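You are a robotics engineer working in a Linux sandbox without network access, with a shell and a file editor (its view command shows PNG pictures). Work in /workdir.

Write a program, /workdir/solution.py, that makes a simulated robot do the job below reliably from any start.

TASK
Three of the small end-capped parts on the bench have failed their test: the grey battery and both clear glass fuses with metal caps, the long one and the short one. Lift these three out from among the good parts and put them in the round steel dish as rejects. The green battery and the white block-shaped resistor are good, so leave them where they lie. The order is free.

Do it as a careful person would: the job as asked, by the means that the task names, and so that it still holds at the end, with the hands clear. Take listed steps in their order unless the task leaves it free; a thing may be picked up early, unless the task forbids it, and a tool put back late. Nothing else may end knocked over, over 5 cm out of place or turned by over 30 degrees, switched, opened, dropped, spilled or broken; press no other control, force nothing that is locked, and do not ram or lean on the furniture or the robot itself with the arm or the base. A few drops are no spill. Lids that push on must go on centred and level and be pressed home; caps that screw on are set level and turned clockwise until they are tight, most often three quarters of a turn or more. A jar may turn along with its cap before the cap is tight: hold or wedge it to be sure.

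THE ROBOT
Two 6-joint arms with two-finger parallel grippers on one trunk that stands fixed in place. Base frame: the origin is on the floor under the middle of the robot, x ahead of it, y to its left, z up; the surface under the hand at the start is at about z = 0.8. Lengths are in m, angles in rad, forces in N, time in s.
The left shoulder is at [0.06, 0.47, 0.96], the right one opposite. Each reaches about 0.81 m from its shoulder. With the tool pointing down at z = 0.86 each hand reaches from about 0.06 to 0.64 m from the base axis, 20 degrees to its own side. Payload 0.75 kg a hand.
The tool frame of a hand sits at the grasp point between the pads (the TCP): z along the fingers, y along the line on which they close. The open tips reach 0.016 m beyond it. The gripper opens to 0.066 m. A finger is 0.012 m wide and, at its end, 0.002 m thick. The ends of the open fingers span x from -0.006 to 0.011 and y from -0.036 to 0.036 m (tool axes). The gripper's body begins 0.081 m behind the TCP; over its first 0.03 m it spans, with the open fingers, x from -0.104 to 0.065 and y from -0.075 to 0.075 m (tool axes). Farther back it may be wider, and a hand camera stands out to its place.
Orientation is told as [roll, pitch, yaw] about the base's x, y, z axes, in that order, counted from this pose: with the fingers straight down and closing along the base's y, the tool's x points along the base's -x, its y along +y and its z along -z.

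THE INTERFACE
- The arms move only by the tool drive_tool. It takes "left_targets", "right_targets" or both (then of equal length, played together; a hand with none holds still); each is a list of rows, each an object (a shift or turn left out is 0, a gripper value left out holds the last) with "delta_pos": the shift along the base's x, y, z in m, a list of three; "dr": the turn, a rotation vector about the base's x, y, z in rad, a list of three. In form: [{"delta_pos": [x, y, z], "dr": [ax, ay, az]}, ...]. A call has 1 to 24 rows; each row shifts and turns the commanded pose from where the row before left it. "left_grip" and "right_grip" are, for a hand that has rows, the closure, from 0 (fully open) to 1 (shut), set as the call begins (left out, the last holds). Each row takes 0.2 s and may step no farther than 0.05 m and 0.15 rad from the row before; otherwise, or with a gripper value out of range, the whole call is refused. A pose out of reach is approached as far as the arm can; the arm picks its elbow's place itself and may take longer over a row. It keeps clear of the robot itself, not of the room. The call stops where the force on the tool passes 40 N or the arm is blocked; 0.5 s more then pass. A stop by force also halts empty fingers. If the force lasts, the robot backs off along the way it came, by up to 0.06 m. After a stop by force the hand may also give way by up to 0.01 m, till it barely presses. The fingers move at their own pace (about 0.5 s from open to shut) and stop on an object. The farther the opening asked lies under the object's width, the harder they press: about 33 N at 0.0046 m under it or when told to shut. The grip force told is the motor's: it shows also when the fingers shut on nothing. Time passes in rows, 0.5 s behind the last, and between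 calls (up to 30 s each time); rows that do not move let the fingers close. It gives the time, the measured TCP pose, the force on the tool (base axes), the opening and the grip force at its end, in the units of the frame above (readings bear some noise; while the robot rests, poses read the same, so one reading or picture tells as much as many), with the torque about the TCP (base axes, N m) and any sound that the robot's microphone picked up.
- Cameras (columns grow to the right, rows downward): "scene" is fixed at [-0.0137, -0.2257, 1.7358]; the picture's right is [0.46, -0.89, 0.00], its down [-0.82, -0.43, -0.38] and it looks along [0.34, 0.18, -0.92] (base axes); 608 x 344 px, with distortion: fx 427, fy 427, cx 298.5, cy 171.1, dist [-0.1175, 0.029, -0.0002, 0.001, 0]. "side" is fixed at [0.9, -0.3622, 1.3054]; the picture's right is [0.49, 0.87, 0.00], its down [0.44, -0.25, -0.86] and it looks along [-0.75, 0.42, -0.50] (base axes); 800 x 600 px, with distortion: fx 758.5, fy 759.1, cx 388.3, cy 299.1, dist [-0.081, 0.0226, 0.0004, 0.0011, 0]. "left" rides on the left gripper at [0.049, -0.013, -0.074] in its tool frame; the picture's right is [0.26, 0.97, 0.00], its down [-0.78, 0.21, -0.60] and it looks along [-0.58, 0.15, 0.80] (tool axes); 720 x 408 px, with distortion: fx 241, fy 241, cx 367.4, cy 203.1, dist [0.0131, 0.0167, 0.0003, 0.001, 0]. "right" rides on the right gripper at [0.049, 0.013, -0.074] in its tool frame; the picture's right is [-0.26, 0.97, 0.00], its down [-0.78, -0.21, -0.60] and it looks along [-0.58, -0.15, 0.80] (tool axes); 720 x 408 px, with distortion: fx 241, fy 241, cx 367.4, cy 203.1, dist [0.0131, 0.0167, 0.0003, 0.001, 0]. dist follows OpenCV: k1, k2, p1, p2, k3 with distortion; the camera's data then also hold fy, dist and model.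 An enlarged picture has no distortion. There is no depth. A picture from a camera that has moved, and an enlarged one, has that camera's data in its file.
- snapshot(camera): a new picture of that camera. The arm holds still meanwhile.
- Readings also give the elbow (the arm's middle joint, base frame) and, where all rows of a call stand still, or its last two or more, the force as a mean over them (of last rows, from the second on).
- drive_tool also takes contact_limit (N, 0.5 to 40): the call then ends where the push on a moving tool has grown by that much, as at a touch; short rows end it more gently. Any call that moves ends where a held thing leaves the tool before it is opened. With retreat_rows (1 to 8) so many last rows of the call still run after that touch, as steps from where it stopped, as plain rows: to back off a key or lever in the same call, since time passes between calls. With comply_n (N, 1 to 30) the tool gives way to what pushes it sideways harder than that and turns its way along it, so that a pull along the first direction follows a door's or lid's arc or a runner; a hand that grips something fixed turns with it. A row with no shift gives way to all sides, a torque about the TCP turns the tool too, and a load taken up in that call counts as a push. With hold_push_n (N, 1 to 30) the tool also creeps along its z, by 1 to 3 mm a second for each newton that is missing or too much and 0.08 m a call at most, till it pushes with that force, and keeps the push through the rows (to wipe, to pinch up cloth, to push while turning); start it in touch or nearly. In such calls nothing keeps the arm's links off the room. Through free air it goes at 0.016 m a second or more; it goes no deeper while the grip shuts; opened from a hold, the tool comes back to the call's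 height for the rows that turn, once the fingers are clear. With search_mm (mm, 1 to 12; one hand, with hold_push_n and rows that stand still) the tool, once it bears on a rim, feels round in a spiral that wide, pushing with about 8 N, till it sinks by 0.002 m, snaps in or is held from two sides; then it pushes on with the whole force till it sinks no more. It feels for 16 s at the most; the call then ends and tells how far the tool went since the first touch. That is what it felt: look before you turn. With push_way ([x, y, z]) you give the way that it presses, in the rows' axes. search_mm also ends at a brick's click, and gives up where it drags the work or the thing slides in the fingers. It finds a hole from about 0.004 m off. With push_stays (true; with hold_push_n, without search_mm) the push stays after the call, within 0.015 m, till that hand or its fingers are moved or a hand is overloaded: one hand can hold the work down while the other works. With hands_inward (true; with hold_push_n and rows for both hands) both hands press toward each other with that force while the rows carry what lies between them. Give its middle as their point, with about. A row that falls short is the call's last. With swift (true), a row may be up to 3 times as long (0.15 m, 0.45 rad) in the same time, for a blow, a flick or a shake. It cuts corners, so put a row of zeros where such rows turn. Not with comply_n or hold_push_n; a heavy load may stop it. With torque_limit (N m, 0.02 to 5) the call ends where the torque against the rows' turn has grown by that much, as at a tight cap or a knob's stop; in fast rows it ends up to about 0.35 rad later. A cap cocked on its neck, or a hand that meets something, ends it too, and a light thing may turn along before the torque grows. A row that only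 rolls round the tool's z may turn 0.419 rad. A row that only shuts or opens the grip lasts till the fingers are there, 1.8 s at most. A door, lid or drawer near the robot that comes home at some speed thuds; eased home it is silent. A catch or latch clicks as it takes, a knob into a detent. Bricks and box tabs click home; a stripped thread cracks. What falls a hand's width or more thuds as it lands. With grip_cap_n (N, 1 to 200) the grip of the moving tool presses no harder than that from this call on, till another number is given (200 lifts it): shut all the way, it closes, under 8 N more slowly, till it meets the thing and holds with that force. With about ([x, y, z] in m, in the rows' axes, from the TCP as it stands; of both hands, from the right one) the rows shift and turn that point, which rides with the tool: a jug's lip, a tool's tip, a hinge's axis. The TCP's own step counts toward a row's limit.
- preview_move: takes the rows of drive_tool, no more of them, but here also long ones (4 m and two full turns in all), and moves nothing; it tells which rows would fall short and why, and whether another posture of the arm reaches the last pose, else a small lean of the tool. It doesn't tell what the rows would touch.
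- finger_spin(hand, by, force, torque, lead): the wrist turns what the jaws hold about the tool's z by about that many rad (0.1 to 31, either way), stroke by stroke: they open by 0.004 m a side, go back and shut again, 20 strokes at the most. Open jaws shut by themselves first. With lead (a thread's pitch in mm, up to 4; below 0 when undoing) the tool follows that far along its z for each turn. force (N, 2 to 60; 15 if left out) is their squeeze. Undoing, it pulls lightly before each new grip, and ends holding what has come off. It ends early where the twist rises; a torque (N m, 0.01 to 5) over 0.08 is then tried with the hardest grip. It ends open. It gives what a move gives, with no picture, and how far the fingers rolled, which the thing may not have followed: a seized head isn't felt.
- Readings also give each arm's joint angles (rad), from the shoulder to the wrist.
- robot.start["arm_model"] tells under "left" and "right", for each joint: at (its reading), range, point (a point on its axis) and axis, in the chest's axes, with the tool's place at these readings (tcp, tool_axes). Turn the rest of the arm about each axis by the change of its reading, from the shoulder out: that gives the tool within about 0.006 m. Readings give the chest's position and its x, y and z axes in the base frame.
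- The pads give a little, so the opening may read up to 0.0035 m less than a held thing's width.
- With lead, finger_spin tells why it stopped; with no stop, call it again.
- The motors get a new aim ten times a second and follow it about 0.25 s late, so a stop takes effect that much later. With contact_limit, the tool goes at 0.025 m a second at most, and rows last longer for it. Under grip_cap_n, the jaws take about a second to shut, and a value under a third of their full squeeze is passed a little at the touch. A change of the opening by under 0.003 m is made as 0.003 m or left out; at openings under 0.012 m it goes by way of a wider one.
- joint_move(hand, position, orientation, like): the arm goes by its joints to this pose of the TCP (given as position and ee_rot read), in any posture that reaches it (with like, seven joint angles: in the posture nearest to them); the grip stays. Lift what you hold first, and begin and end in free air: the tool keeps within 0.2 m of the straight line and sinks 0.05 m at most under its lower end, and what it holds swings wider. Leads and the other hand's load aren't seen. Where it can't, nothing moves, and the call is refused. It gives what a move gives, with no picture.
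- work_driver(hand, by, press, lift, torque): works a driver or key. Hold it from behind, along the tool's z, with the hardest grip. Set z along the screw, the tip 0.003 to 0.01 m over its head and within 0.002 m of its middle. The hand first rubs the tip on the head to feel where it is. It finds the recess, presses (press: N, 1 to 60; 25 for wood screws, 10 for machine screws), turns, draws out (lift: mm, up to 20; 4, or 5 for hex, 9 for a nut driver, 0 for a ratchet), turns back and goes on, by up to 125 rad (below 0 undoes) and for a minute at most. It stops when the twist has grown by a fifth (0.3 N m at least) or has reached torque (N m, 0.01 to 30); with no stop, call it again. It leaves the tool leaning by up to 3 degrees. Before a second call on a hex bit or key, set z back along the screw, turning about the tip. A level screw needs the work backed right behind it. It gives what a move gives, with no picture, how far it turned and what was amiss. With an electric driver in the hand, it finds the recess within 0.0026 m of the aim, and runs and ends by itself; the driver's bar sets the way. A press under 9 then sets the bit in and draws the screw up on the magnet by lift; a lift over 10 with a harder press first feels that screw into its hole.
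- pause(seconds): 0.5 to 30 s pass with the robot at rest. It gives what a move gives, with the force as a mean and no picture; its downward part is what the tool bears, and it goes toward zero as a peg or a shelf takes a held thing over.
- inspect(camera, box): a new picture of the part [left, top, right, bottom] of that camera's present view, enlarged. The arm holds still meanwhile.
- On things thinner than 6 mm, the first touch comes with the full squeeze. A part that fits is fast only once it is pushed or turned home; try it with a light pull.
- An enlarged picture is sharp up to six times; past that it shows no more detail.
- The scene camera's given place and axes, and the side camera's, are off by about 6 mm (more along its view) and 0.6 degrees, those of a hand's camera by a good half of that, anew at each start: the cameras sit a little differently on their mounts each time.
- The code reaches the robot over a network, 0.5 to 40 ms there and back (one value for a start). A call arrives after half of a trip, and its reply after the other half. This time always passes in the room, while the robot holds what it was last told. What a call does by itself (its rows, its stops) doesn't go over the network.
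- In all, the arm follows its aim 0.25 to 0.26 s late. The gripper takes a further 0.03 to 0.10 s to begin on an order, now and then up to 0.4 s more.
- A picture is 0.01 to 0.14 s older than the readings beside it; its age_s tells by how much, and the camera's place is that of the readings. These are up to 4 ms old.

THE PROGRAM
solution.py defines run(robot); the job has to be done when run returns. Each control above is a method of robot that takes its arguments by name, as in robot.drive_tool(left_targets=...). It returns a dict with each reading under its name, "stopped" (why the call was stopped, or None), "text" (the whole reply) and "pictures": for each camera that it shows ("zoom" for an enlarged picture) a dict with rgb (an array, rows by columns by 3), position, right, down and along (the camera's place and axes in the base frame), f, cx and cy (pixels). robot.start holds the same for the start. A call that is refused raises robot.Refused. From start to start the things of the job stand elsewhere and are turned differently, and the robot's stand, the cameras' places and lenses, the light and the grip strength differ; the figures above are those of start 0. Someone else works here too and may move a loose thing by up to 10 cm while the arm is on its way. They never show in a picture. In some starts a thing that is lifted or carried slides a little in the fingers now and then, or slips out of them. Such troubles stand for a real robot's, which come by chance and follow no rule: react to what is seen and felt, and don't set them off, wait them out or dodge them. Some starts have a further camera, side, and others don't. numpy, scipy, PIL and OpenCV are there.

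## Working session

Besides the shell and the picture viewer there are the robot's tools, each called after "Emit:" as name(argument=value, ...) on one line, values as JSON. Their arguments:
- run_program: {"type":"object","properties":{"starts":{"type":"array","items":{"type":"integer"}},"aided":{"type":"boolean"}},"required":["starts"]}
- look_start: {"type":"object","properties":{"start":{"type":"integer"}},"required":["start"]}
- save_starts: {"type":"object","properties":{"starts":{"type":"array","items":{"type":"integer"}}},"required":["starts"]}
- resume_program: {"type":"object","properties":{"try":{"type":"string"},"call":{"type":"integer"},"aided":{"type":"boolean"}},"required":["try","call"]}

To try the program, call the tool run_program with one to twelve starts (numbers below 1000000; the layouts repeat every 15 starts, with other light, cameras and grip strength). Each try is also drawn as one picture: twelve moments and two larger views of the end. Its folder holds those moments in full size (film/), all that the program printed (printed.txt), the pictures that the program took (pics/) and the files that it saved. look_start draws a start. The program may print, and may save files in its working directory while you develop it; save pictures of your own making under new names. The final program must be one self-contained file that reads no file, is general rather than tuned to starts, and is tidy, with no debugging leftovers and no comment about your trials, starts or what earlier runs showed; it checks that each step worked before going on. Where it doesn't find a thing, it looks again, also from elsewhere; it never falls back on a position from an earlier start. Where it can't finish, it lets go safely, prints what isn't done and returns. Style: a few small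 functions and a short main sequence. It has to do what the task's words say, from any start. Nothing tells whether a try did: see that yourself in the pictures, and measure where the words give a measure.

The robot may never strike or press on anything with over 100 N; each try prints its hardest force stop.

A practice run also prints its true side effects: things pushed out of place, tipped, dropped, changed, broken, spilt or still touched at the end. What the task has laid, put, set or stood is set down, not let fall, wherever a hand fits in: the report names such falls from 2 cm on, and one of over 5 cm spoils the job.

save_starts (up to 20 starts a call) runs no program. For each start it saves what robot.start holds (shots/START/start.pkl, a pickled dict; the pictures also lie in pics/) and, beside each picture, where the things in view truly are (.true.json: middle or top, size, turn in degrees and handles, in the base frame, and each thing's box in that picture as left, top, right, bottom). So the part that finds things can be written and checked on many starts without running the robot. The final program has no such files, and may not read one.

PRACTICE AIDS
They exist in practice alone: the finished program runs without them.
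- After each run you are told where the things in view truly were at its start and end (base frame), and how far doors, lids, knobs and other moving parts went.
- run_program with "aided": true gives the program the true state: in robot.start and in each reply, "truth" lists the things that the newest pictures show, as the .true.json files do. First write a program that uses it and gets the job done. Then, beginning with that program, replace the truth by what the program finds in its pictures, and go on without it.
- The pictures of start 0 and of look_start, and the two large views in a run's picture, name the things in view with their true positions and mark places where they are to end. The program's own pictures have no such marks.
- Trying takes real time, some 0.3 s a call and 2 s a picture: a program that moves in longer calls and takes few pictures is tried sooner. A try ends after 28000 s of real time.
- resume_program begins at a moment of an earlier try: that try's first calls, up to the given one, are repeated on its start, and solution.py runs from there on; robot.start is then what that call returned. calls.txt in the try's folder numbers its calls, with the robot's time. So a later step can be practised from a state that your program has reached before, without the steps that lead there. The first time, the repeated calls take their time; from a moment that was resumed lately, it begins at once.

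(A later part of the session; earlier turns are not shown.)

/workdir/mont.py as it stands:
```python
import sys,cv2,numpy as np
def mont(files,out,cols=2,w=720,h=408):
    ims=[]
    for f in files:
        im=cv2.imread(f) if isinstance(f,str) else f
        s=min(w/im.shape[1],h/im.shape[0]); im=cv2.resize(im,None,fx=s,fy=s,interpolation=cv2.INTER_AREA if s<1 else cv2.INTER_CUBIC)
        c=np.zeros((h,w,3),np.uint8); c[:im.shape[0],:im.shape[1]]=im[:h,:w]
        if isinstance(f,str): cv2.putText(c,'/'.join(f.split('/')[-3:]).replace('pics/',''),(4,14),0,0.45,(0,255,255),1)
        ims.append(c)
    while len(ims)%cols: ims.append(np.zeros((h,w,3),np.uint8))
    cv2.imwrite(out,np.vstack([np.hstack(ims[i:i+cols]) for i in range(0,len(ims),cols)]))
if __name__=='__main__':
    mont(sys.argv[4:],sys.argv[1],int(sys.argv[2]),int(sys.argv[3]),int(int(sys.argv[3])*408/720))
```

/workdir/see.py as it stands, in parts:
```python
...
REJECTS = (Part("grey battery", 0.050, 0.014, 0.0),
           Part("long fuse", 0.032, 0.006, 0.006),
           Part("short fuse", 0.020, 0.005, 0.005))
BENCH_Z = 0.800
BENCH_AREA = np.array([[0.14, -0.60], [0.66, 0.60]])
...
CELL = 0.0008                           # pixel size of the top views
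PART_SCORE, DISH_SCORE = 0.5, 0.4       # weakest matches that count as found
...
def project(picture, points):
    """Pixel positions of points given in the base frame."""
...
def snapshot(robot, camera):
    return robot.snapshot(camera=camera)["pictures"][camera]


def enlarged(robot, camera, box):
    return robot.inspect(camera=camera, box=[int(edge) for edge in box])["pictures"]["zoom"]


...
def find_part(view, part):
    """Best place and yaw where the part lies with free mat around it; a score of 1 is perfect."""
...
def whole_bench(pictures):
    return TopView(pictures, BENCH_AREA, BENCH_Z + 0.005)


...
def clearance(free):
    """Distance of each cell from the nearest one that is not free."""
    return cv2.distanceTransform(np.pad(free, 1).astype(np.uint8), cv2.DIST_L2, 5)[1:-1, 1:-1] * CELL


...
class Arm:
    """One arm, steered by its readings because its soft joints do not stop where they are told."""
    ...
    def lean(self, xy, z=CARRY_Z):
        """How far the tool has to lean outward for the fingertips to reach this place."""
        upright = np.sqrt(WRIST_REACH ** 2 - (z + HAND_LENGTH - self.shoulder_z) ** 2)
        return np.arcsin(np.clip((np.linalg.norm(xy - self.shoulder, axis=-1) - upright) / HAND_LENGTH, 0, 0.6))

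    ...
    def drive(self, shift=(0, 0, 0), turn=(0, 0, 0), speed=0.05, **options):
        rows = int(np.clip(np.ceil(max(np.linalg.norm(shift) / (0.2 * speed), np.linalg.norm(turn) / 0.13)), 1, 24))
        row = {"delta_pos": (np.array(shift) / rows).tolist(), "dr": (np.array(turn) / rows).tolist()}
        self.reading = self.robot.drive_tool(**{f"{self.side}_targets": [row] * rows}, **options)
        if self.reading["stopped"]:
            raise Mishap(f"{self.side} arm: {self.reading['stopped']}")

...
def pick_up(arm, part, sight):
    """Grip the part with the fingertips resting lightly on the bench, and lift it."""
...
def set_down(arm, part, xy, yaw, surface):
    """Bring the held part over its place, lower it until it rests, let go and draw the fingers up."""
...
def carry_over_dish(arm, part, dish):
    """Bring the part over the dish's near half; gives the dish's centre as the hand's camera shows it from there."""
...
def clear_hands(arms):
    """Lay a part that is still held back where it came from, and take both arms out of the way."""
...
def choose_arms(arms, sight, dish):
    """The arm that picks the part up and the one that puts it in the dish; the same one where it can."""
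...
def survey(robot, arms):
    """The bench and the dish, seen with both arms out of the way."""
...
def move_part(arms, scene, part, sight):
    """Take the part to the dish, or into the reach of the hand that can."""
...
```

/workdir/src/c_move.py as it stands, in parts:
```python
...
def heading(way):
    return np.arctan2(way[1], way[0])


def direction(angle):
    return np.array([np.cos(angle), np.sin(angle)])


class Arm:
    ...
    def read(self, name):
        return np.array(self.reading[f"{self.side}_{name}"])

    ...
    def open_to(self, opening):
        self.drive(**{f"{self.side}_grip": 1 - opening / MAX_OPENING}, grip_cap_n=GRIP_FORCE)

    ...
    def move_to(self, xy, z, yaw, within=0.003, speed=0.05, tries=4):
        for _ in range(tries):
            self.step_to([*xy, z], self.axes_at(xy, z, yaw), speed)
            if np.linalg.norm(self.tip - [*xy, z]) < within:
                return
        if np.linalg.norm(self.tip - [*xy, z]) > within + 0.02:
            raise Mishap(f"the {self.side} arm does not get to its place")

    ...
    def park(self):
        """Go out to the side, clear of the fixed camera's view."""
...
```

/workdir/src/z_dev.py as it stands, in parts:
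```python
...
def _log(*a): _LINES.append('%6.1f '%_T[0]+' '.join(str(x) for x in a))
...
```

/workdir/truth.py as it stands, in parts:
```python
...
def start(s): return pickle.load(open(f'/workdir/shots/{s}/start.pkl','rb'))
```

```bash
cd /workdir && cat > src/y_beside.py <<'E'


# ---- practice harness: lay the rejects beside the dish first
def _lay_beside(robot):
    rng = np.random.default_rng(int(robot.start["pictures"]["scene"]["rgb"].astype(np.int64).sum()))
    arms = [Arm(robot, side) for side in ("left", "right")]
    used = []
    for part in REJECTS:
        for attempt in range(4):
            try:
                scene = survey(robot, arms)
                bench = whole_bench(scene.pictures)
                sight = find_part(bench, part)
                if sight.score < PART_SCORE: break
                picker, placer = choose_arms(arms, sight, scene.dish)
                if picker is not placer:
                    move_part(arms, scene, part, sight); continue
                room = clearance(bench.mat > 0.3)
                for _ in range(300):
                    a = rng.uniform(-np.pi, np.pi)
                    ok = all(room[tuple(np.clip(((scene.dish + r * direction(a + d) - BENCH_AREA[0]) / CELL).astype(int), 0, np.array(room.shape) - 1))] > 0.012 for r, d in ((0.125, 0), (0.115, 0.2), (0.115, -0.2)))
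                    if ok and picker.lean(scene.dish + 0.1 * direction(a)) < 0.2 and all(np.cos(a - u) < 0.6 for u in used): break
                else: break
                phi = rng.uniform(-np.pi / 2, np.pi / 2)
                r = 0.075 + max(part.length / 2 * np.cos(phi) + 0.003, (0.012 + part.width) * abs(np.sin(phi))) + rng.uniform(0, 0.006)
                pick_up(picker, part, sight, scene.dish)
                dish = carry_over_dish(picker, part, scene.dish)
                _log('LAY', part.name, 'angle %.0f phi %.0f r %.3f' % (np.degrees(a), np.degrees(phi), r))
                set_down(picker, part, dish + r * direction(a), a + phi, BENCH_Z)
                used.append(a)
                break
            except Mishap as e:
                print('harness:', e)
    clear_hands(arms)
    robot.start = dict(robot.start, **{k: v for k, v in arms[0].robot.snapshot(camera='scene').items() if k.startswith(('left_', 'right_'))})
    for arm in arms:
        arm.drive()
        robot.start.update({k: v for k, v in arm.reading.items() if k.startswith(('left_', 'right_'))})
    _log('=========== JOB', {k: (v['centre'], v['yaw']) for k, v in _TR.items()})

_job = run
def run(robot):
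    _lay_beside(robot)
    _job(robot)
E
cat > build.sh <<'E'
#!/bin/bash
cd /workdir
cat src/[a-d]_*.py > see.py
if [ "$1" = final ]; then cp see.py solution.py; elif [ -n "$1" ]; then cat see.py src/y_$1.py src/z_dev.py > solution.py; else cat see.py src/z_dev.py > solution.py; fi
python3 -c "import solution"
E
./build.sh beside; grep -h "touch_down True\|touch_down False" runs/0{08,09,15,16}*/log.txt | grep pick_up | sed 's/.*, \(0\.[0-9]*\)\]/\1/' | sort -n | awk '{a[NR]=$1} END{print NR,a[1],a[2],a[3],a[int(NR/2)],a[NR-2],a[NR-1],a[NR]}'
```

```text
82 0.798 0.7983 0.7986 0.8011 0.8063 0.8064 0.8066
```

Emit:
run_program(starts=[0,5,8,11,12], aided=true)

```text
start 0: the program ran to its end; ended at 649 s after 789 calls; force stops 0; side effects: none; picture: runs/022_start0/film.png
truly, at the start (base frame, m): grey penlight cell middle [0.312, 0.005, 0.807], turned 51.0 degrees; steel parts dish middle [0.317, -0.208, 0.821], turned 155.0 degrees; long glass fuse middle [0.238, -0.039, 0.803], turned -84.0 degrees; short glass fuse middle [0.415, -0.034, 0.803], turned 109.0 degrees; green penlight cell middle [0.367, -0.011, 0.807], turned -110.0 degrees; cement power resistor middle [0.425, 0.178, 0.804], turned 152.0 degrees; pen click button middle [0.491, 0.101, 0.804], slid to -0.0 (shut 0.0, open 0.006); ballpoint pen middle [0.558, 0.116, 0.811], turned -167.0 degrees; red lead alligator clip middle [0.538, 0.173, 0.803], turned -104.0 degrees; calculator clear key middle [0.491, -0.091, 0.816], slid to -0.0 (shut 0.0, open 0.002); calculator one key middle [0.514, -0.091, 0.816], slid to -0.0 (shut 0.0, open 0.002); red lead clip jaw middle [0.557, 0.162, 0.804], turned to 0.1 degrees (shut 0.0, open 21.0); calculator zero key middle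 [0.491, -0.114, 0.816], slid to -0.0 (shut 0.0, open 0.002); supply wire middle [0.582, 0.158, 0.807], turned -90.0 degrees; calculator four key middle [0.536, -0.091, 0.816], slid to -0.0 (shut 0.0, open 0.002); large unused loop jumper middle [0.601, 0.087, 0.813], turned -90.0 degrees
truly, at the end (base frame, m): grey penlight cell middle [0.321, -0.192, 0.821], turned 42.0 degrees; steel parts dish middle [0.328, -0.209, 0.821], turned 154.0 degrees; long glass fuse middle [0.354, -0.203, 0.817], turned -138.0 degrees; short glass fuse middle [0.346, -0.233, 0.817], turned 32.0 degrees; green penlight cell middle [0.367, -0.011, 0.807], turned -110.0 degrees; cement power resistor middle [0.425, 0.178, 0.804], turned 152.0 degrees; red meter lead middle [0.57, -0.542, 0.806]; black meter lead middle [0.576, -0.544, 0.806]; pliers middle [0.58, 0.762, 0.808], turned -10.0 degrees; red meter probe middle [0.596, -0.54, 0.806], turned -90.0 degrees; red meter lead plug middle [0.556, -0.363, 0.84], turned -90.0 degrees; black meter probe middle [0.596, -0.485, 0.806], turned -90.0 degrees; red supply lead middle [0.561, 0.388, 0.814]; black meter lead plug middle [0.556, -0.337, 0.84], turned -90.0 degrees
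truly, parts that move: pen click button slides from 0 (shut) to 6 (open) mm: -0 at the start, -0 to -0 on the way, -0 at the end; calculator clear key slides from 0 (shut) to 2 (open) mm: -0 at the start, -0 to -0 on the way, -0 at the end; calculator one key slides from 0 (shut) to 2 (open) mm: -0 at the start, -0 to -0 on the way, -0 at the end; red lead clip jaw turns from 0 (shut) to 21 (open) degrees: 0.1 at the start, 0.1 to 0.1 on the way, 0.1 at the end; calculator zero key slides from 0 (shut) to 2 (open) mm: -0 at the start, -0 to -0 on the way, -0 at the end; calculator four key slides from 0 (shut) to 2 (open) mm: -0 at the start, -0 to -0 on the way, -0 at the end; calculator plus key slides from 0 (shut) to 2 (open) mm: -0 at the start, -0 to -0 on the way, -0 at the end; calculator equals key slides from 0 (shut) to 2 (open) mm: -0 at the start, -0 to -0 on the way, -0 at the end
Looking again: the fingers do not get down beside the grey battery.
Looking again: the fingers do not get down beside the grey battery.
Looking again: the fingers do not get down beside the grey battery.
Looking again: the fingers do not get down beside the grey battery.
Looking again: the fingers do not get down beside the grey battery.
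Looking again: the fingers do not get down beside the grey battery.
Looking again: the fingers do not get down beside the grey battery.
Looking again: the fingers do not get down beside the grey battery.
Looking again: the fingers do not get down beside the grey battery.
The grey battery and both fuses lie in the dish.

start 5: the program ran to its end; ended at 447 s after 543 calls; force stops 0; side effects: none; picture: runs/022_start5/film.png
truly, at the start (base frame, m): grey penlight cell middle [0.366, 0.125, 0.807], turned 28.0 degrees; steel parts dish middle [0.407, -0.217, 0.821], turned -179.0 degrees; long glass fuse middle [0.368, -0.035, 0.803], turned 93.0 degrees; short glass fuse middle [0.424, -0.087, 0.803], turned 2.0 degrees; green penlight cell middle [0.458, -0.045, 0.807], turned -179.0 degrees; cement power resistor middle [0.464, 0.057, 0.804], turned 4.0 degrees; pen click button middle [0.591, 0.051, 0.804], slid to -0.0 (shut 0.0, open 0.006); red lead alligator clip middle [0.638, 0.123, 0.803], turned -104.0 degrees; calculator plus key middle [0.591, -0.21, 0.816], slid to -0.0 (shut 0.0, open 0.002); calculator equals key middle [0.591, -0.187, 0.816], slid to -0.0 (shut 0.0, open 0.002); calculator zero key middle [0.591, -0.164, 0.816], slid to -0.0 (shut 0.0, open 0.002); ballpoint pen middle [0.658, 0.066, 0.811], turned -167.0 degrees; calculator clear key middle [0.591, -0.141, 0.816], slid to -0.0 (shut 0.0, open 0.002); calculator minus key middle [0.614, -0.21, 0.816], slid to -0.0 (shut 0.0, open 0.002); red lead clip jaw middle [0.657, 0.112, 0.804], turned to -0.0 degrees (shut 0.0, open 21.0); calculator three key middle [0.614, -0.187, 0.816], slid to -0.0 (shut 0.0, open 0.002)
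truly, at the end (base frame, m): grey penlight cell middle [0.378, -0.205, 0.821], turned 38.0 degrees; steel parts dish middle [0.394, -0.225, 0.821], turned 178.0 degrees; long glass fuse middle [0.413, -0.207, 0.817], turned 32.0 degrees; short glass fuse middle [0.378, -0.247, 0.817], turned 32.0 degrees; green penlight cell middle [0.458, -0.045, 0.807], turned -179.0 degrees; cement power resistor middle [0.464, 0.057, 0.804], turned 4.0 degrees; red meter lead middle [0.669, -0.592, 0.806]; black meter lead middle [0.676, -0.594, 0.806]
truly, parts that move: pen click button slides from 0 (shut) to 6 (open) mm: -0 at the start, -0 to -0 on the way, -0 at the end; calculator plus key slides from 0 (shut) to 2 (open) mm: -0 at the start, -0 to -0 on the way, -0 at the end; calculator equals key slides from 0 (shut) to 2 (open) mm: -0 at the start, -0 to -0 on the way, -0 at the end; calculator zero key slides from 0 (shut) to 2 (open) mm: -0 at the start, -0 to -0 on the way, -0 at the end; calculator clear key slides from 0 (shut) to 2 (open) mm: -0 at the start, -0 to -0 on the way, -0 at the end; calculator minus key slides from 0 (shut) to 2 (open) mm: -0 at the start, -0 to -0 on the way, -0 at the end; red lead clip jaw turns from 0 (shut) to 21 (open) degrees: -0 at the start, -0 to -0 on the way, -0 at the end; calculator three key slides from 0 (shut) to 2 (open) mm: -0 at the start, -0 to -0 on the way, -0 at the end
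harness: left arm: stopped in row 6 (left hand): the held thing left the tool; the commanded pose is now the measured one
harness: the grey battery is not where it was seen
The grey battery and both fuses lie in the dish.

start 8: the program ran to its end; ended at 324 s after 412 calls; force stops 0; side effects: none; picture: runs/022_start8/film.png
truly, at the start (base frame, m): grey penlight cell middle [0.343, -0.03, 0.807], turned -96.0 degrees; steel parts dish middle [0.328, -0.35, 0.821], turned -19.0 degrees; long glass fuse middle [0.329, -0.231, 0.803], turned 2.0 degrees; short glass fuse middle [0.382, -0.205, 0.803], turned 115.0 degrees; green penlight cell middle [0.491, -0.041, 0.807], turned 59.0 degrees; cement power resistor middle [0.267, -0.046, 0.804], turned -113.0 degrees; pen click button middle [0.541, 0.051, 0.804], slid to -0.0 (shut 0.0, open 0.006); red meter lead plug middle [0.606, -0.413, 0.84], turned -90.0 degrees; calculator clear key middle [0.541, -0.14, 0.816], slid to -0.0 (shut 0.0, open 0.002); black meter lead plug middle [0.606, -0.387, 0.84], turned -90.0 degrees; calculator zero key middle [0.541, -0.163, 0.816], slid to -0.0 (shut 0.0, open 0.002); calculator one key middle [0.564, -0.14, 0.816], slid to -0.0 (shut 0.0, open 0.002); calculator equals key middle [0.541, -0.186, 0.816], slid to -0.0 (shut 0.0, open 0.002); calculator two key middle [0.564, -0.163, 0.816], slid to -0.0 (shut 0.0, open 0.002); calculator plus key middle [0.541, -0.209, 0.816], slid to -0.0 (shut 0.0, open 0.002); calculator three key middle [0.564, -0.186, 0.816], slid to -0.0 (shut 0.0, open 0.002)
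truly, at the end (base frame, m): grey penlight cell middle [0.288, -0.29, 0.821], turned -144.0 degrees; steel parts dish middle [0.317, -0.331, 0.821], turned -22.0 degrees; long glass fuse middle [0.302, -0.304, 0.817], turned 33.0 degrees; short glass fuse middle [0.325, -0.355, 0.817], turned 22.0 degrees; green penlight cell middle [0.491, -0.041, 0.807], turned 59.0 degrees; cement power resistor middle [0.267, -0.046, 0.804], turned -113.0 degrees; red meter lead middle [0.62, -0.592, 0.806]; black meter lead middle [0.626, -0.594, 0.806]; red meter lead plug middle [0.606, -0.413, 0.84], turned -90.0 degrees; pliers middle [0.63, 0.712, 0.808], turned -10.0 degrees; black meter lead plug middle [0.606, -0.387, 0.84], turned -90.0 degrees; red meter probe middle [0.646, -0.59, 0.806], turned -90.0 degrees; black meter probe middle [0.646, -0.535, 0.806], turned -90.0 degrees
truly, parts that move: pen click button slides from 0 (shut) to 6 (open) mm: -0 at the start, -0 to -0 on the way, -0 at the end; calculator clear key slides from 0 (shut) to 2 (open) mm: -0 at the start, -0 to -0 on the way, -0 at the end; calculator zero key slides from 0 (shut) to 2 (open) mm: -0 at the start, -0 to -0 on the way, -0 at the end; calculator one key slides from 0 (shut) to 2 (open) mm: -0 at the start, -0 to -0 on the way, -0 at the end; calculator equals key slides from 0 (shut) to 2 (open) mm: -0 at the start, -0 to -0 on the way, -0 at the end; calculator two key slides from 0 (shut) to 2 (open) mm: -0 at the start, -0 to -0 on the way, -0 at the end; calculator plus key slides from 0 (shut) to 2 (open) mm: -0 at the start, -0 to -0 on the way, -0 at the end; calculator three key slides from 0 (shut) to 2 (open) mm: -0 at the start, -0 to -0 on the way, -0 at the end
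harness: the grey battery is not where it was seen
The grey battery and both fuses lie in the dish.

start 11: the program ran to its end; ended at 580 s after 698 calls; force stops 0; side effects: none; picture: runs/022_start11/film.png
truly, at the start (base frame, m): grey penlight cell middle [0.46, 0.181, 0.807], turned 109.0 degrees; steel parts dish middle [0.395, -0.077, 0.821], turned 174.0 degrees; long glass fuse middle [0.286, 0.159, 0.803], turned 157.0 degrees; short glass fuse middle [0.298, 0.075, 0.803], turned 166.0 degrees; green penlight cell middle [0.484, 0.053, 0.807], turned -178.0 degrees; cement power resistor middle [0.292, 0.29, 0.804], turned 6.0 degrees; calculator clear key middle [0.541, -0.09, 0.816], slid to -0.0 (shut 0.0, open 0.002); calculator zero key middle [0.541, -0.113, 0.816], slid to -0.0 (shut 0.0, open 0.002); calculator equals key middle [0.541, -0.136, 0.816], slid to -0.0 (shut 0.0, open 0.002); calculator one key middle [0.564, -0.09, 0.816], slid to -0.0 (shut 0.0, open 0.002); calculator plus key middle [0.541, -0.159, 0.816], slid to -0.0 (shut 0.0, open 0.002); calculator two key middle [0.564, -0.113, 0.816], slid to -0.0 (shut 0.0, open 0.002); pen click button middle [0.541, 0.101, 0.804], slid to -0.0 (shut 0.0, open 0.006); calculator three key middle [0.564, -0.136, 0.816], slid to -0.0 (shut 0.0, open 0.002); calculator four key middle [0.586, -0.09, 0.816], slid to -0.0 (shut 0.0, open 0.002); calculator minus key middle [0.564, -0.159, 0.816], slid to -0.0 (shut 0.0, open 0.002)
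truly, at the end (base frame, m): grey penlight cell middle [0.414, -0.09, 0.821], turned -128.0 degrees; steel parts dish middle [0.395, -0.073, 0.821], turned 173.0 degrees; long glass fuse middle [0.369, -0.057, 0.817], turned 58.0 degrees; short glass fuse middle [0.402, -0.044, 0.817], turned -125.0 degrees; green penlight cell middle [0.484, 0.053, 0.807], turned -178.0 degrees; cement power resistor middle [0.292, 0.29, 0.804], turned 6.0 degrees; red meter lead middle [0.62, -0.542, 0.806]; black meter lead middle [0.626, -0.544, 0.806]; pliers middle [0.63, 0.762, 0.808], turned -10.0 degrees
truly, parts that move: calculator clear key slides from 0 (shut) to 2 (open) mm: -0 at the start, -0 to -0 on the way, -0 at the end; calculator zero key slides from 0 (shut) to 2 (open) mm: -0 at the start, -0 to -0 on the way, -0 at the end; calculator equals key slides from 0 (shut) to 2 (open) mm: -0 at the start, -0 to -0 on the way, -0 at the end; calculator one key slides from 0 (shut) to 2 (open) mm: -0 at the start, -0 to -0 on the way, -0 at the end; calculator plus key slides from 0 (shut) to 2 (open) mm: -0 at the start, -0 to -0 on the way, -0 at the end; calculator two key slides from 0 (shut) to 2 (open) mm: -0 at the start, -0 to -0 on the way, -0 at the end; pen click button slides from 0 (shut) to 6 (open) mm: -0 at the start, -0 to -0 on the way, -0 at the end; calculator three key slides from 0 (shut) to 2 (open) mm: -0 at the start, -0 to -0 on the way, -0 at the end
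harness: left arm: stopped in row 10 (left hand): the held thing left the tool; the commanded pose is now the measured one
harness: right arm: stopped in row 6 (right hand): the held thing left the tool; the commanded pose is now the measured one
Looking again: the grey battery is not beside the dish.
Looking again: the fingers missed the short fuse.
The grey battery and both fuses lie in the dish.

start 12: the program ran to its end; ended at 251 s after 325 calls; force stops 0; side effects: none; picture: runs/022_start12/film.png
truly, at the start (base frame, m): grey penlight cell middle [0.329, 0.196, 0.807], turned -150.0 degrees; steel parts dish middle [0.333, -0.088, 0.821], turned -62.0 degrees; long glass fuse middle [0.421, 0.115, 0.803], turned -168.0 degrees; short glass fuse middle [0.344, 0.079, 0.803], turned -143.0 degrees; green penlight cell middle [0.361, 0.138, 0.807], turned -152.0 degrees; cement power resistor middle [0.413, 0.458, 0.804], turned -165.0 degrees; calculator clear key middle [0.541, -0.091, 0.816], slid to -0.0 (shut 0.0, open 0.002); calculator zero key middle [0.541, -0.114, 0.816], slid to -0.0 (shut 0.0, open 0.002); calculator equals key middle [0.541, -0.137, 0.816], slid to -0.0 (shut 0.0, open 0.002); calculator plus key middle [0.541, -0.16, 0.816], slid to -0.0 (shut 0.0, open 0.002); calculator one key middle [0.564, -0.091, 0.816], slid to -0.0 (shut 0.0, open 0.002); calculator two key middle [0.564, -0.114, 0.816], slid to -0.0 (shut 0.0, open 0.002); calculator three key middle [0.564, -0.137, 0.816], slid to -0.0 (shut 0.0, open 0.002); calculator minus key middle [0.564, -0.16, 0.816], slid to -0.0 (shut 0.0, open 0.002); calculator four key middle [0.586, -0.091, 0.816], slid to -0.0 (shut 0.0, open 0.002);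 calculator five key middle [0.586, -0.114, 0.816], slid to -0.0 (shut 0.0, open 0.002)
truly, at the end (base frame, m): grey penlight cell middle [0.346, -0.101, 0.821], turned 56.0 degrees; steel parts dish middle [0.333, -0.088, 0.821], turned -62.0 degrees; long glass fuse middle [0.306, -0.089, 0.817], turned 115.0 degrees; short glass fuse middle [0.334, -0.059, 0.817], turned 119.0 degrees; green penlight cell middle [0.361, 0.138, 0.807], turned -152.0 degrees; cement power resistor middle [0.413, 0.458, 0.804], turned -165.0 degrees; red meter lead middle [0.62, -0.542, 0.806]; black meter lead middle [0.626, -0.544, 0.806]; pliers middle [0.63, 0.762, 0.808], turned -10.0 degrees
truly, parts that move: calculator clear key slides from 0 (shut) to 2 (open) mm: -0 at the start, -0 to -0 on the way, -0 at the end; calculator zero key slides from 0 (shut) to 2 (open) mm: -0 at the start, -0 to -0 on the way, -0 at the end; calculator equals key slides from 0 (shut) to 2 (open) mm: -0 at the start, -0 to -0 on the way, -0 at the end; calculator plus key slides from 0 (shut) to 2 (open) mm: -0 at the start, -0 to -0 on the way, -0 at the end; calculator one key slides from 0 (shut) to 2 (open) mm: -0 at the start, -0 to -0 on the way, -0 at the end; calculator two key slides from 0 (shut) to 2 (open) mm: -0 at the start, -0 to -0 on the way, -0 at the end; calculator three key slides from 0 (shut) to 2 (open) mm: -0 at the start, -0 to -0 on the way, -0 at the end; calculator minus key slides from 0 (shut) to 2 (open) mm: -0 at the start, -0 to -0 on the way, -0 at the end
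The grey battery and both fuses lie in the dish.
```

```bash
cd /workdir && for s in 0 5 8 11 12; do echo "=== $s"; grep -h "LAY\|MISHAP\|=== JOB" runs/022_start$s/log.txt | cut -c1-330 | uniq -f1 -c | head -12; awk '/=== JOB/{f=1} f' runs/022_start$s/log.txt | grep "TRUTH steel\|come_in_under_rim/sight\|line_up/sight\|next_reject/search\|pick_up/touch_down" | grep -v "#" | cut -c1-150 | head -${N:-22}; done
```

```text
=== 0
      1   46.6 LAY grey battery angle -139 phi 56 r 0.101
      1   93.9 LAY long fuse angle -53 phi 9 r 0.094
      1  151.2 LAY short fuse angle 143 phi -79 r 0.097
      1  171.9 =========== JOB {'grey penlight cell': ([0.245, -0.283, 0.807], 96.0), 'steel parts dish': ([0.331, -0.214, 0.821], 160.0), 'long glass fuse': ([0.38, -0.284, 0.803], 136.0), 'short glass fuse': ([0.244, -0.152, 0.803], 64.0), 'green penlight cell': ([0.367, -0.011, 0.807], -110.0), 'cement power resistor': ([0.425, 0.178
      9  203.8 ! MISHAP the fingers do not get down beside the grey battery
 187.2 * come_in_under_rim/sight_from_hand grey battery xy [0.2478, -0.2818] yaw 96 score 0.99 tip [0.2239, -0.3117, 0.8749]
 199.5 * line_up/sight_from_hand grey battery xy [0.2452, -0.2804] yaw 96 score 0.95 tip [0.2502, -0.2808, 0.8244]
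 200.3 * line_up/sight_from_hand grey battery xy [0.2458, -0.2806] yaw 96 score 0.97 tip [0.246, -0.2818, 0.8221]
 203.8 * pick_up/touch_down False tip [0.2433, -0.2823, 0.8126]
 220.4 * come_in_under_rim/sight_from_hand grey battery xy [0.2486, -0.2818] yaw 96 score 0.97 tip [0.2243, -0.3113, 0.8742]
 234.4 * line_up/sight_from_hand grey battery xy [0.2452, -0.2804] yaw 96 score 0.94 tip [0.2485, -0.2813, 0.8227]
 235.1 * line_up/sight_from_hand grey battery xy [0.245, -0.2806] yaw 96 score 0.96 tip [0.2453, -0.2812, 0.8218]
 240.4 * pick_up/touch_down False tip [0.2409, -0.2845, 0.8107]
 254.4 * come_in_under_rim/sight_from_hand grey battery xy [0.2486, -0.2818] yaw 96 score 0.99 tip [0.2249, -0.3097, 0.8773]
 266.5 * line_up/sight_from_hand grey battery xy [0.2452, -0.2804] yaw 96 score 0.94 tip [0.2497, -0.2818, 0.8236]
 267.3 * line_up/sight_from_hand grey battery xy [0.2458, -0.2806] yaw 96 score 0.96 tip [0.2462, -0.2809, 0.8231]
 271.6 * pick_up/touch_down False tip [0.2428, -0.2813, 0.8126]
 287.2 * come_in_under_rim/sight_from_hand short fuse xy [0.246, -0.1484] yaw 66 score 0.96 tip [0.2212, -0.1391, 0.8744]
 297.4 * line_up/sight_from_hand short fuse xy [0.2432, -0.148] yaw 66 score 0.99 tip [0.2455, -0.1481, 0.8153]
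 303.6 * pick_up/touch_down True tip [0.24, -0.1518, 0.8012]
 335.1 * come_in_under_rim/sight_from_hand grey battery xy [0.2478, -0.2818] yaw 96 score 0.99 tip [0.2243, -0.3088, 0.8745]
 346.4 * line_up/sight_from_hand grey battery xy [0.2452, -0.2804] yaw 96 score 0.96 tip [0.2493, -0.2806, 0.8258]
 347.9 * line_up/sight_from_hand grey battery xy [0.245, -0.2806] yaw 96 score 0.96 tip [0.2452, -0.2801, 0.8228]
 350.8       TRUTH steel parts dish [0.333, -0.215, 0.823] 160.0 2
 353.2 * pick_up/touch_down False tip [0.2409, -0.2834, 0.81]
 368.3 * come_in_under_rim/sight_from_hand grey battery xy [0.2486, -0.2818] yaw 96 score 0.98 tip [0.2233, -0.3113, 0.8726]
 381.5 * line_up/sight_from_hand grey battery xy [0.2452, -0.2804] yaw 96 score 0.95 tip [0.2503, -0.2794, 0.8245]
=== 5
      1   42.3 ! MISHAP left arm: stopped in row 6 (left hand): the held thing left the tool; the commanded pose is now the measured one
      1  113.0 ! MISHAP the grey battery is not where it was seen
      1  153.5 LAY grey battery angle -15 phi -75 r 0.103
      1  208.7 LAY long fuse angle -74 phi 22 r 0.094
      1  258.5 LAY short fuse angle 52 phi -26 r 0.092
      1  280.0 =========== JOB {'grey penlight cell': ([0.506, -0.245, 0.807], 88.0), 'steel parts dish': ([0.397, -0.223, 0.821], 178.0), 'long glass fuse': ([0.43, -0.311, 0.803], -55.0), 'short glass fuse': ([0.463, -0.145, 0.803], 23.0), 'green penlight cell': ([0.458, -0.045, 0.807], -179.0), 'cement power resistor': ([0.464, 0.057
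 293.2 * come_in_under_rim/sight_from_hand grey battery xy [0.503, -0.2514] yaw 90 score 0.98 tip [0.5318, -0.262, 0.8723]
 302.8 * line_up/sight_from_hand grey battery xy [0.5036, -0.2476] yaw 90 score 0.98 tip [0.5025, -0.2508, 0.8255]
 305.5 * line_up/sight_from_hand grey battery xy [0.5034, -0.2478] yaw 90 score 0.99 tip [0.5054, -0.2463, 0.8288]
 315.3       TRUTH steel parts dish [0.393, -0.223, 0.821] 179.0 0
 316.1 * pick_up/touch_down True tip [0.5037, -0.2499, 0.8002]
 349.8 * come_in_under_rim/sight_from_hand long fuse xy [0.4272, -0.3152] yaw 132 score 0.99 tip [0.4402, -0.3471, 0.8725]
 360.7 * line_up/sight_from_hand long fuse None tip [0.427, -0.3151, 0.8151]
 366.1 * pick_up/touch_down True tip [0.4265, -0.3161, 0.7998]
 401.3 * come_in_under_rim/sight_from_hand short fuse xy [0.4652, -0.1476] yaw 24 score 0.99 tip [0.4831, -0.1284, 0.8772]
 415.2 * line_up/sight_from_hand short fuse xy [0.4632, -0.1456] yaw 24 score 0.99 tip [0.465, -0.1486, 0.8174]
 416.0 * line_up/sight_from_hand short fuse xy [0.4636, -0.1452] yaw 24 score 0.99 tip [0.4636, -0.1469, 0.8139]
 422.8 * pick_up/touch_down True tip [0.4629, -0.1453, 0.7993]
=== 8
      1   21.7 ! MISHAP the grey battery is not where it was seen
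      1   62.9 LAY grey battery angle 46 phi -28 r 0.105
      1  110.5 LAY long fuse angle -104 phi -19 r 0.094
      1  155.8 LAY short fuse angle -10 phi 25 r 0.089
      1  175.8 =========== JOB {'grey penlight cell': ([0.397, -0.275, 0.807], -164.0), 'steel parts dish': ([0.317, -0.348, 0.821], -22.0), 'long glass fuse': ([0.301, -0.439, 0.803], 56.0), 'short glass fuse': ([0.414, -0.359, 0.803], 13.0), 'green penlight cell': ([0.491, -0.041, 0.807], 59.0), 'cement power resistor': ([0.267, -0.04
 188.8 * come_in_under_rim/sight_from_hand grey battery xy [0.3966, -0.2714] yaw 18 score 0.98 tip [0.4202, -0.2431, 0.8734]
 200.2 * line_up/sight_from_hand grey battery xy [0.398, -0.2708] yaw 18 score 0.88 tip [0.3975, -0.2714, 0.826]
 207.5 * pick_up/touch_down True tip [0.3964, -0.2719, 0.8011]
 238.2 * come_in_under_rim/sight_from_hand long fuse xy [0.3008, -0.4344] yaw 60 score 0.95 tip [0.2933, -0.4569, 0.8728]
 246.2       TRUTH steel parts dish [0.315, -0.345, 0.831] -15.0 14
 247.1       TRUTH steel parts dish [0.316, -0.344, 0.835] -20.0 21
 247.8 * line_up/sight_from_hand long fuse xy [0.3008, -0.4384] yaw 54 score 0.75 tip [0.3014, -0.4341, 0.8156]
 247.8       TRUTH steel parts dish [0.318, -0.346, 0.835] -21.0 23
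 248.6       TRUTH steel parts dish [0.322, -0.334, 0.823] -21.0 1
 250.0 * line_up/sight_from_hand long fuse xy [0.3016, -0.4384] yaw 60 score 0.95 tip [0.3001, -0.439, 0.8139]
 255.4 * pick_up/touch_down True tip [0.3, -0.4382, 0.8002]
 268.9       TRUTH steel parts dish [0.321, -0.332, 0.821] -21.0 0
 284.8 * come_in_under_rim/sight_from_hand short fuse xy [0.4116, -0.3588] yaw 18 score 0.99 tip [0.4404, -0.3592, 0.8733]
 294.8 * line_up/sight_from_hand short fuse xy [0.4144, -0.3576] yaw 12 score 0.70 tip [0.4114, -0.3579, 0.8161]
 296.3 * line_up/sight_from_hand short fuse xy [0.414, -0.3572] yaw 18 score 0.80 tip [0.4143, -0.3576, 0.8148]
 303.2 * pick_up/touch_down True tip [0.4141, -0.3578, 0.8009]
 305.3       TRUTH steel parts dish [0.317, -0.331, 0.821] -22.0 0
=== 11
      1   41.9 ! MISHAP left arm: stopped in row 10 (left hand): the held thing left the tool; the commanded pose is now the measured one
      1  125.2 ! MISHAP right arm: stopped in row 6 (right hand): the held thing left the tool; the commanded pose is now the measured one
      1  169.7 LAY grey battery angle -23 phi -35 r 0.103
      1  221.2 LAY long fuse angle 137 phi 0 r 0.095
      1  321.9 LAY short fuse angle -124 phi -2 r 0.093
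      1  342.7 =========== JOB {'grey penlight cell': ([0.493, -0.114, 0.809], -55.0), 'steel parts dish': ([0.394, -0.075, 0.821], 172.0), 'long glass fuse': ([0.321, -0.012, 0.803], 138.0), 'short glass fuse': ([0.342, -0.155, 0.803], -122.0), 'green penlight cell': ([0.484, 0.053, 0.807], -178.0), 'cement power resistor': ([0.292, 0.
      1  357.9 ! MISHAP the grey battery is not beside the dish
      1  517.4 ! MISHAP the fingers missed the short fuse
 357.9 * come_in_under_rim/sight_from_hand grey battery None tip [0.5181, -0.1351, 0.8673]
 372.1 * come_in_under_rim/sight_from_hand grey battery xy [0.491, -0.1098] yaw 120 score 0.61 tip [0.5201, -0.134, 0.8761]
 384.2 * line_up/sight_from_hand grey battery xy [0.49, -0.1124] yaw 114 score 0.63 tip [0.4921, -0.1078, 0.8249]
 385.2 * line_up/sight_from_hand grey battery None tip [0.4883, -0.112, 0.8253]
 393.6 * pick_up/touch_down True tip [0.492, -0.1165, 0.8067]
 436.3 * come_in_under_rim/sight_from_hand long fuse xy [0.316, -0.0096] yaw 132 score 0.99 tip [0.2956, 0.0018, 0.869]
 449.1 * line_up/sight_from_hand long fuse xy [0.3176, -0.0096] yaw 132 score 0.59 tip [0.3161, -0.0084, 0.8196]
 457.2 * pick_up/touch_down True tip [0.3187, -0.0092, 0.7985]
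 494.8 * come_in_under_rim/sight_from_hand short fuse xy [0.3428, -0.1476] yaw 54 score 0.99 tip [0.3223, -0.1829, 0.8737]
 505.9 * line_up/sight_from_hand short fuse xy [0.3384, -0.1512] yaw 48 score 0.99 tip [0.3433, -0.1475, 0.8134]
 508.1 * line_up/sight_from_hand short fuse xy [0.3388, -0.1508] yaw 48 score 0.99 tip [0.337, -0.1521, 0.8145]
 514.1 * pick_up/touch_down True tip [0.34, -0.1484, 0.8051]
 533.4 * come_in_under_rim/sight_from_hand short fuse xy [0.3412, -0.146] yaw 54 score 0.99 tip [0.3192, -0.1792, 0.8738]
 544.2 * line_up/sight_from_hand short fuse xy [0.3368, -0.1496] yaw 48 score 0.99 tip [0.3423, -0.1452, 0.8149]
 546.5 * line_up/sight_from_hand short fuse xy [0.3372, -0.1492] yaw 48 score 0.99 tip [0.3359, -0.1505, 0.8134]
 555.5 * pick_up/touch_down True tip [0.3367, -0.1506, 0.7992]
=== 12
      1   47.6 LAY grey battery angle 83 phi -8 r 0.107
      1   75.7 =========== JOB {'grey penlight cell': ([0.346, 0.024, 0.807], 76.0), 'steel parts dish': ([0.333, -0.088, 0.821], -62.0), 'long glass fuse': ([0.421, 0.115, 0.803], -168.0), 'short glass fuse': ([0.344, 0.079, 0.803], -143.0), 'green penlight cell': ([0.361, 0.138, 0.807], -152.0), 'cement power resistor': ([0.413, 0.458
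  91.5 * come_in_under_rim/sight_from_hand grey battery xy [0.3366, 0.0174] yaw 72 score 0.97 tip [0.3462, 0.0514, 0.8728]
 101.0 * line_up/sight_from_hand grey battery xy [0.342, 0.018] yaw 78 score 0.66 tip [0.338, 0.0185, 0.8255]
 103.3 * line_up/sight_from_hand grey battery xy [0.3434, 0.0186] yaw 72 score 0.65 tip [0.3415, 0.0164, 0.8212]
 110.8 * pick_up/touch_down True tip [0.3445, 0.0188, 0.8033]
 149.6 * line_up/sight_from_hand long fuse xy [0.4224, 0.12] yaw 12 score 1.00 tip [0.417, 0.1157, 0.8705]
 153.9 * line_up/sight_from_hand long fuse xy [0.4224, 0.12] yaw 12 score 1.00 tip [0.4233, 0.1209, 0.8708]
 156.3 * line_up/sight_from_hand long fuse xy [0.4224, 0.1192] yaw 12 score 1.00 tip [0.4218, 0.1188, 0.8373]
 158.3 * line_up/sight_from_hand long fuse xy [0.4224, 0.1192] yaw 12 score 1.00 tip [0.4217, 0.1201, 0.8139]
 165.2 * pick_up/touch_down True tip [0.4204, 0.1217, 0.801]
 208.7 * line_up/sight_from_hand short fuse xy [0.346, 0.0844] yaw 42 score 0.99 tip [0.3391, 0.0767, 0.875]
 211.8 * line_up/sight_from_hand short fuse xy [0.3456, 0.0848] yaw 42 score 0.99 tip [0.3474, 0.0825, 0.8737]
 214.0 * line_up/sight_from_hand short fuse xy [0.346, 0.0836] yaw 36 score 0.99 tip [0.3454, 0.086, 0.8323]
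 215.1 * line_up/sight_from_hand short fuse xy [0.3456, 0.084] yaw 36 score 0.99 tip [0.3446, 0.0844, 0.8155]
 222.0 * pick_up/touch_down True tip [0.3435, 0.0863, 0.8012]
```

```bash
cd /workdir && cat > src/y_prof.py <<'E'


def run(robot):
    arms = [Arm(robot, side) for side in ("left", "right")]
    arms[0].park()
    arm = arms[1]
    cam = np.array(robot.start["pictures"]["side"]["position"])
    xy = np.array([0.42, -0.3])
    toward = heading(cam[:2] - xy)
    arm.open_to(0.024)
    for k, yaw in enumerate((toward, toward + np.pi / 2)):
        arm.move_to(xy, 1.05, yaw)
        whole = snapshot(robot, "side")
        uv = project(whole, (arm.tip + (0, 0, 0.04))[None])[0]
        p = enlarged(robot, "side", [uv[0] - 130, uv[1] - 100, uv[0] + 130, uv[1] + 100])
        im = p["rgb"][..., ::-1].copy()
        im = (255 * (im / 255.) ** 0.6).astype(np.uint8)
        ax = arm.axes
        across = ax[:, 1] if k == 0 else ax[:, 0]
        for h in np.arange(0, 0.101, 0.01):
            for s in np.arange(-0.07, 0.071, 0.01):
                q = project(p, (arm.tip - h * ax[:, 2] + s * across)[None])[0]
                cv2.circle(im, tuple(int(v) for v in q), 3 if abs(s) < 1e-6 or abs(h - 0.04) < 1e-6 else 1, (0, 255, 255) if s < -1e-6 else (0, 0, 255), -1)
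        cv2.imwrite(f"prof{k}.png", im)
        print(k, arm.read("ee_rot"), arm.read("opening"))
E
./build.sh prof
```

```text
(no output)
```

Emit:
run_program(starts=[0], aided=true)

```text
start 0: the program crashed; ended at 9 s after 6 calls; force stops 0; side effects: none; picture: runs/023_start0/film.png
truly, at the start (base frame, m): grey penlight cell middle [0.312, 0.005, 0.807], turned 51.0 degrees; steel parts dish middle [0.317, -0.208, 0.821], turned 155.0 degrees; long glass fuse middle [0.238, -0.039, 0.803], turned -84.0 degrees; short glass fuse middle [0.415, -0.034, 0.803], turned 109.0 degrees; green penlight cell middle [0.367, -0.011, 0.807], turned -110.0 degrees; cement power resistor middle [0.425, 0.178, 0.804], turned 152.0 degrees; pen click button middle [0.491, 0.101, 0.804], slid to -0.0 (shut 0.0, open 0.006); ballpoint pen middle [0.558, 0.116, 0.811], turned -167.0 degrees; red lead alligator clip middle [0.538, 0.173, 0.803], turned -104.0 degrees; calculator clear key middle [0.491, -0.091, 0.816], slid to -0.0 (shut 0.0, open 0.002); calculator one key middle [0.514, -0.091, 0.816], slid to -0.0 (shut 0.0, open 0.002); red lead clip jaw middle [0.557, 0.162, 0.804], turned to 0.1 degrees (shut 0.0, open 21.0); calculator zero key middle [0.491, -0.114, 0.816], slid to -0.0 (shut 0.0, open 0.002); supply wire middle [0.582, 0.158, 0.807], turned -90.0 degrees; calculator four key middle [0.536, -0.091, 0.816], slid to -0.0 (shut 0.0, open 0.002); large unused loop jumper middle [0.601, 0.087, 0.813], turned -90.0 degrees
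truly, at the end (base frame, m): grey penlight cell middle [0.312, 0.005, 0.807], turned 51.0 degrees; steel parts dish middle [0.317, -0.208, 0.821], turned 155.0 degrees; long glass fuse middle [0.238, -0.039, 0.803], turned -84.0 degrees; short glass fuse middle [0.415, -0.034, 0.803], turned 109.0 degrees; green penlight cell middle [0.367, -0.011, 0.807], turned -110.0 degrees; cement power resistor middle [0.425, 0.178, 0.804], turned 152.0 degrees; black meter lead plug middle [0.556, -0.337, 0.84], turned -90.0 degrees; red meter lead plug middle [0.556, -0.363, 0.84], turned -90.0 degrees; calculator plus key middle [0.491, -0.16, 0.816], slid to -0.0 (shut 0.0, open 0.002); multimeter selector middle [0.61, -0.35, 0.838], turned to 0.0 degrees (shut 0.0, open 120.0); calculator minus key middle [0.514, -0.16, 0.816], slid to -0.0 (shut 0.0, open 0.002); calculator equals key middle [0.491, -0.137, 0.816], slid to -0.0 (shut 0.0, open 0.002); calculator times key middle [0.536, -0.16, 0.816], slid to -0.0 (shut 0.0, open 0.002); calculator three key middle [0.514, -0.137, 0.816], slid to -0.0 (shut 0.0, open 0.002); calculator divide key middle [0.559, -0.16, 0.816], slid to -0.0 (shut 0.0, open 0.002); calculator six key middle [0.536, -0.137, 0.816], slid to -0.0 (shut 0.0, open 0.002)
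truly, parts that move: pen click button slides from 0 (shut) to 6 (open) mm: -0 at the start, -0 to -0 on the way, -0 at the end; calculator clear key slides from 0 (shut) to 2 (open) mm: -0 at the start, -0 to -0 on the way, -0 at the end; calculator one key slides from 0 (shut) to 2 (open) mm: -0 at the start, -0 to -0 on the way, -0 at the end; red lead clip jaw turns from 0 (shut) to 21 (open) degrees: 0.1 at the start, 0.1 to 0.1 on the way, 0.1 at the end; calculator zero key slides from 0 (shut) to 2 (open) mm: -0 at the start, -0 to -0 on the way, -0 at the end; calculator four key slides from 0 (shut) to 2 (open) mm: -0 at the start, -0 to -0 on the way, -0 at the end; calculator plus key slides from 0 (shut) to 2 (open) mm: -0 at the start, -0 to -0 on the way, -0 at the end; calculator equals key slides from 0 (shut) to 2 (open) mm: -0 at the start, -0 to -0 on the way, -0 at the end
Traceback (most recent call last):
  File "solution.py", line 771, in run
    try: _run(_Spy(robot))
         ~~~~^^^^^^^^^^^^^
  File "solution.py", line 707, in run
    p = enlarged(robot, "side", [uv[0] - 130, uv[1] - 100, uv[0] + 130, uv[1] + 100])
  File "solution.py", line 78, in enlarged
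    return robot.inspect(camera=camera, box=[int(edge) for edge in box])["pictures"]["zoom"]
           ~~~~~~~~~~~~~^^^^^^^^^^^^^^^^^^^^^^^^^^^^^^^^^^^^^^^^^^^^^^^^
  File "solution.py", line 729, in g
    r=f(**k); s.n+=1
Refused: -11 is not a number from 0 to 800
```

```bash
cd /workdir && sed -i 's/xy = np.array(\[0.42, -0.3\])/xy = np.array([0.5, -0.15])/; s/arm.move_to(xy, 1.05, yaw)/arm.move_to(xy, 1.0, yaw)/' src/y_prof.py && ./build.sh prof
```

```text
(no output)
```

Emit:
run_program(starts=[0], aided=true)

```text
start 0: the program ran to its end; ended at 17 s after 12 calls; force stops 0; side effects: none; picture: runs/024_start0/film.png
truly, at the start (base frame, m): grey penlight cell middle [0.312, 0.005, 0.807], turned 51.0 degrees; steel parts dish middle [0.317, -0.208, 0.821], turned 155.0 degrees; long glass fuse middle [0.238, -0.039, 0.803], turned -84.0 degrees; short glass fuse middle [0.415, -0.034, 0.803], turned 109.0 degrees; green penlight cell middle [0.367, -0.011, 0.807], turned -110.0 degrees; cement power resistor middle [0.425, 0.178, 0.804], turned 152.0 degrees; pen click button middle [0.491, 0.101, 0.804], slid to -0.0 (shut 0.0, open 0.006); ballpoint pen middle [0.558, 0.116, 0.811], turned -167.0 degrees; red lead alligator clip middle [0.538, 0.173, 0.803], turned -104.0 degrees; calculator clear key middle [0.491, -0.091, 0.816], slid to -0.0 (shut 0.0, open 0.002); calculator one key middle [0.514, -0.091, 0.816], slid to -0.0 (shut 0.0, open 0.002); red lead clip jaw middle [0.557, 0.162, 0.804], turned to 0.1 degrees (shut 0.0, open 21.0); calculator zero key middle [0.491, -0.114, 0.816], slid to -0.0 (shut 0.0, open 0.002); supply wire middle [0.582, 0.158, 0.807], turned -90.0 degrees; calculator four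 key middle [0.536, -0.091, 0.816], slid to -0.0 (shut 0.0, open 0.002); large unused loop jumper middle [0.601, 0.087, 0.813], turned -90.0 degrees
truly, at the end (base frame, m): grey penlight cell middle [0.312, 0.005, 0.807], turned 51.0 degrees; steel parts dish middle [0.317, -0.208, 0.821], turned 155.0 degrees; long glass fuse middle [0.238, -0.039, 0.803], turned -84.0 degrees; short glass fuse middle [0.415, -0.034, 0.803], turned 109.0 degrees; green penlight cell middle [0.367, -0.011, 0.807], turned -110.0 degrees; cement power resistor middle [0.425, 0.178, 0.804], turned 152.0 degrees; calculator plus key middle [0.491, -0.16, 0.816], slid to -0.0 (shut 0.0, open 0.002); calculator equals key middle [0.491, -0.137, 0.816], slid to -0.0 (shut 0.0, open 0.002); calculator minus key middle [0.514, -0.16, 0.816], slid to -0.0 (shut 0.0, open 0.002); calculator three key middle [0.514, -0.137, 0.816], slid to -0.0 (shut 0.0, open 0.002); calculator zero key middle [0.491, -0.114, 0.816], slid to -0.0 (shut 0.0, open 0.002); calculator times key middle [0.536, -0.16, 0.816], slid to -0.0 (shut 0.0, open 0.002); calculator two key middle [0.514, -0.114, 0.816], slid to -0.0 (shut 0.0, open 0.002); calculator six key middle [0.536, -0.137, 0.816], slid to -0.0 (shut 0.0, open 0.002); calculator five key middle [0.536, -0.114, 0.816], slid to -0.0 (shut 0.0, open 0.002); calculator clear key middle [0.491, -0.091, 0.816], slid to -0.0 (shut 0.0, open 0.002)
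truly, parts that move: pen click button slides from 0 (shut) to 6 (open) mm: -0 at the start, -0 to -0 on the way, -0 at the end; calculator clear key slides from 0 (shut) to 2 (open) mm: -0 at the start, -0 to -0 on the way, -0 at the end; calculator one key slides from 0 (shut) to 2 (open) mm: -0 at the start, -0 to -0 on the way, -0 at the end; red lead clip jaw turns from 0 (shut) to 21 (open) degrees: 0.1 at the start, 0.1 to 0.1 on the way, 0.1 at the end; calculator zero key slides from 0 (shut) to 2 (open) mm: -0 at the start, -0 to -0 on the way, -0 at the end; calculator four key slides from 0 (shut) to 2 (open) mm: -0 at the start, -0 to -0 on the way, -0 at the end; calculator plus key slides from 0 (shut) to 2 (open) mm: -0 at the start, -0 to -0 on the way, -0 at the end; calculator equals key slides from 0 (shut) to 2 (open) mm: -0 at the start, -0 to -0 on the way, -0 at the end
0 [ 0.211 -0.105 -0.504] 0.0237
1 [-0.103 -0.197  1.093] 0.0237
```

```bash
cd /workdir && python3 mont.py v/m.png 2 900 runs/024_start0/prof0.png runs/024_start0/prof1.png; python3 -c "
import cv2,numpy as np
a=[cv2.imread(f'/workdir/runs/024_start0/prof{k}.png') for k in (0,1)]; print(a[0].shape); cv2.imwrite('/workdir/v/m.png',np.hstack([cv2.resize(x,(800,615)) for x in a]))"
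```

```text
(602, 800, 3)
```

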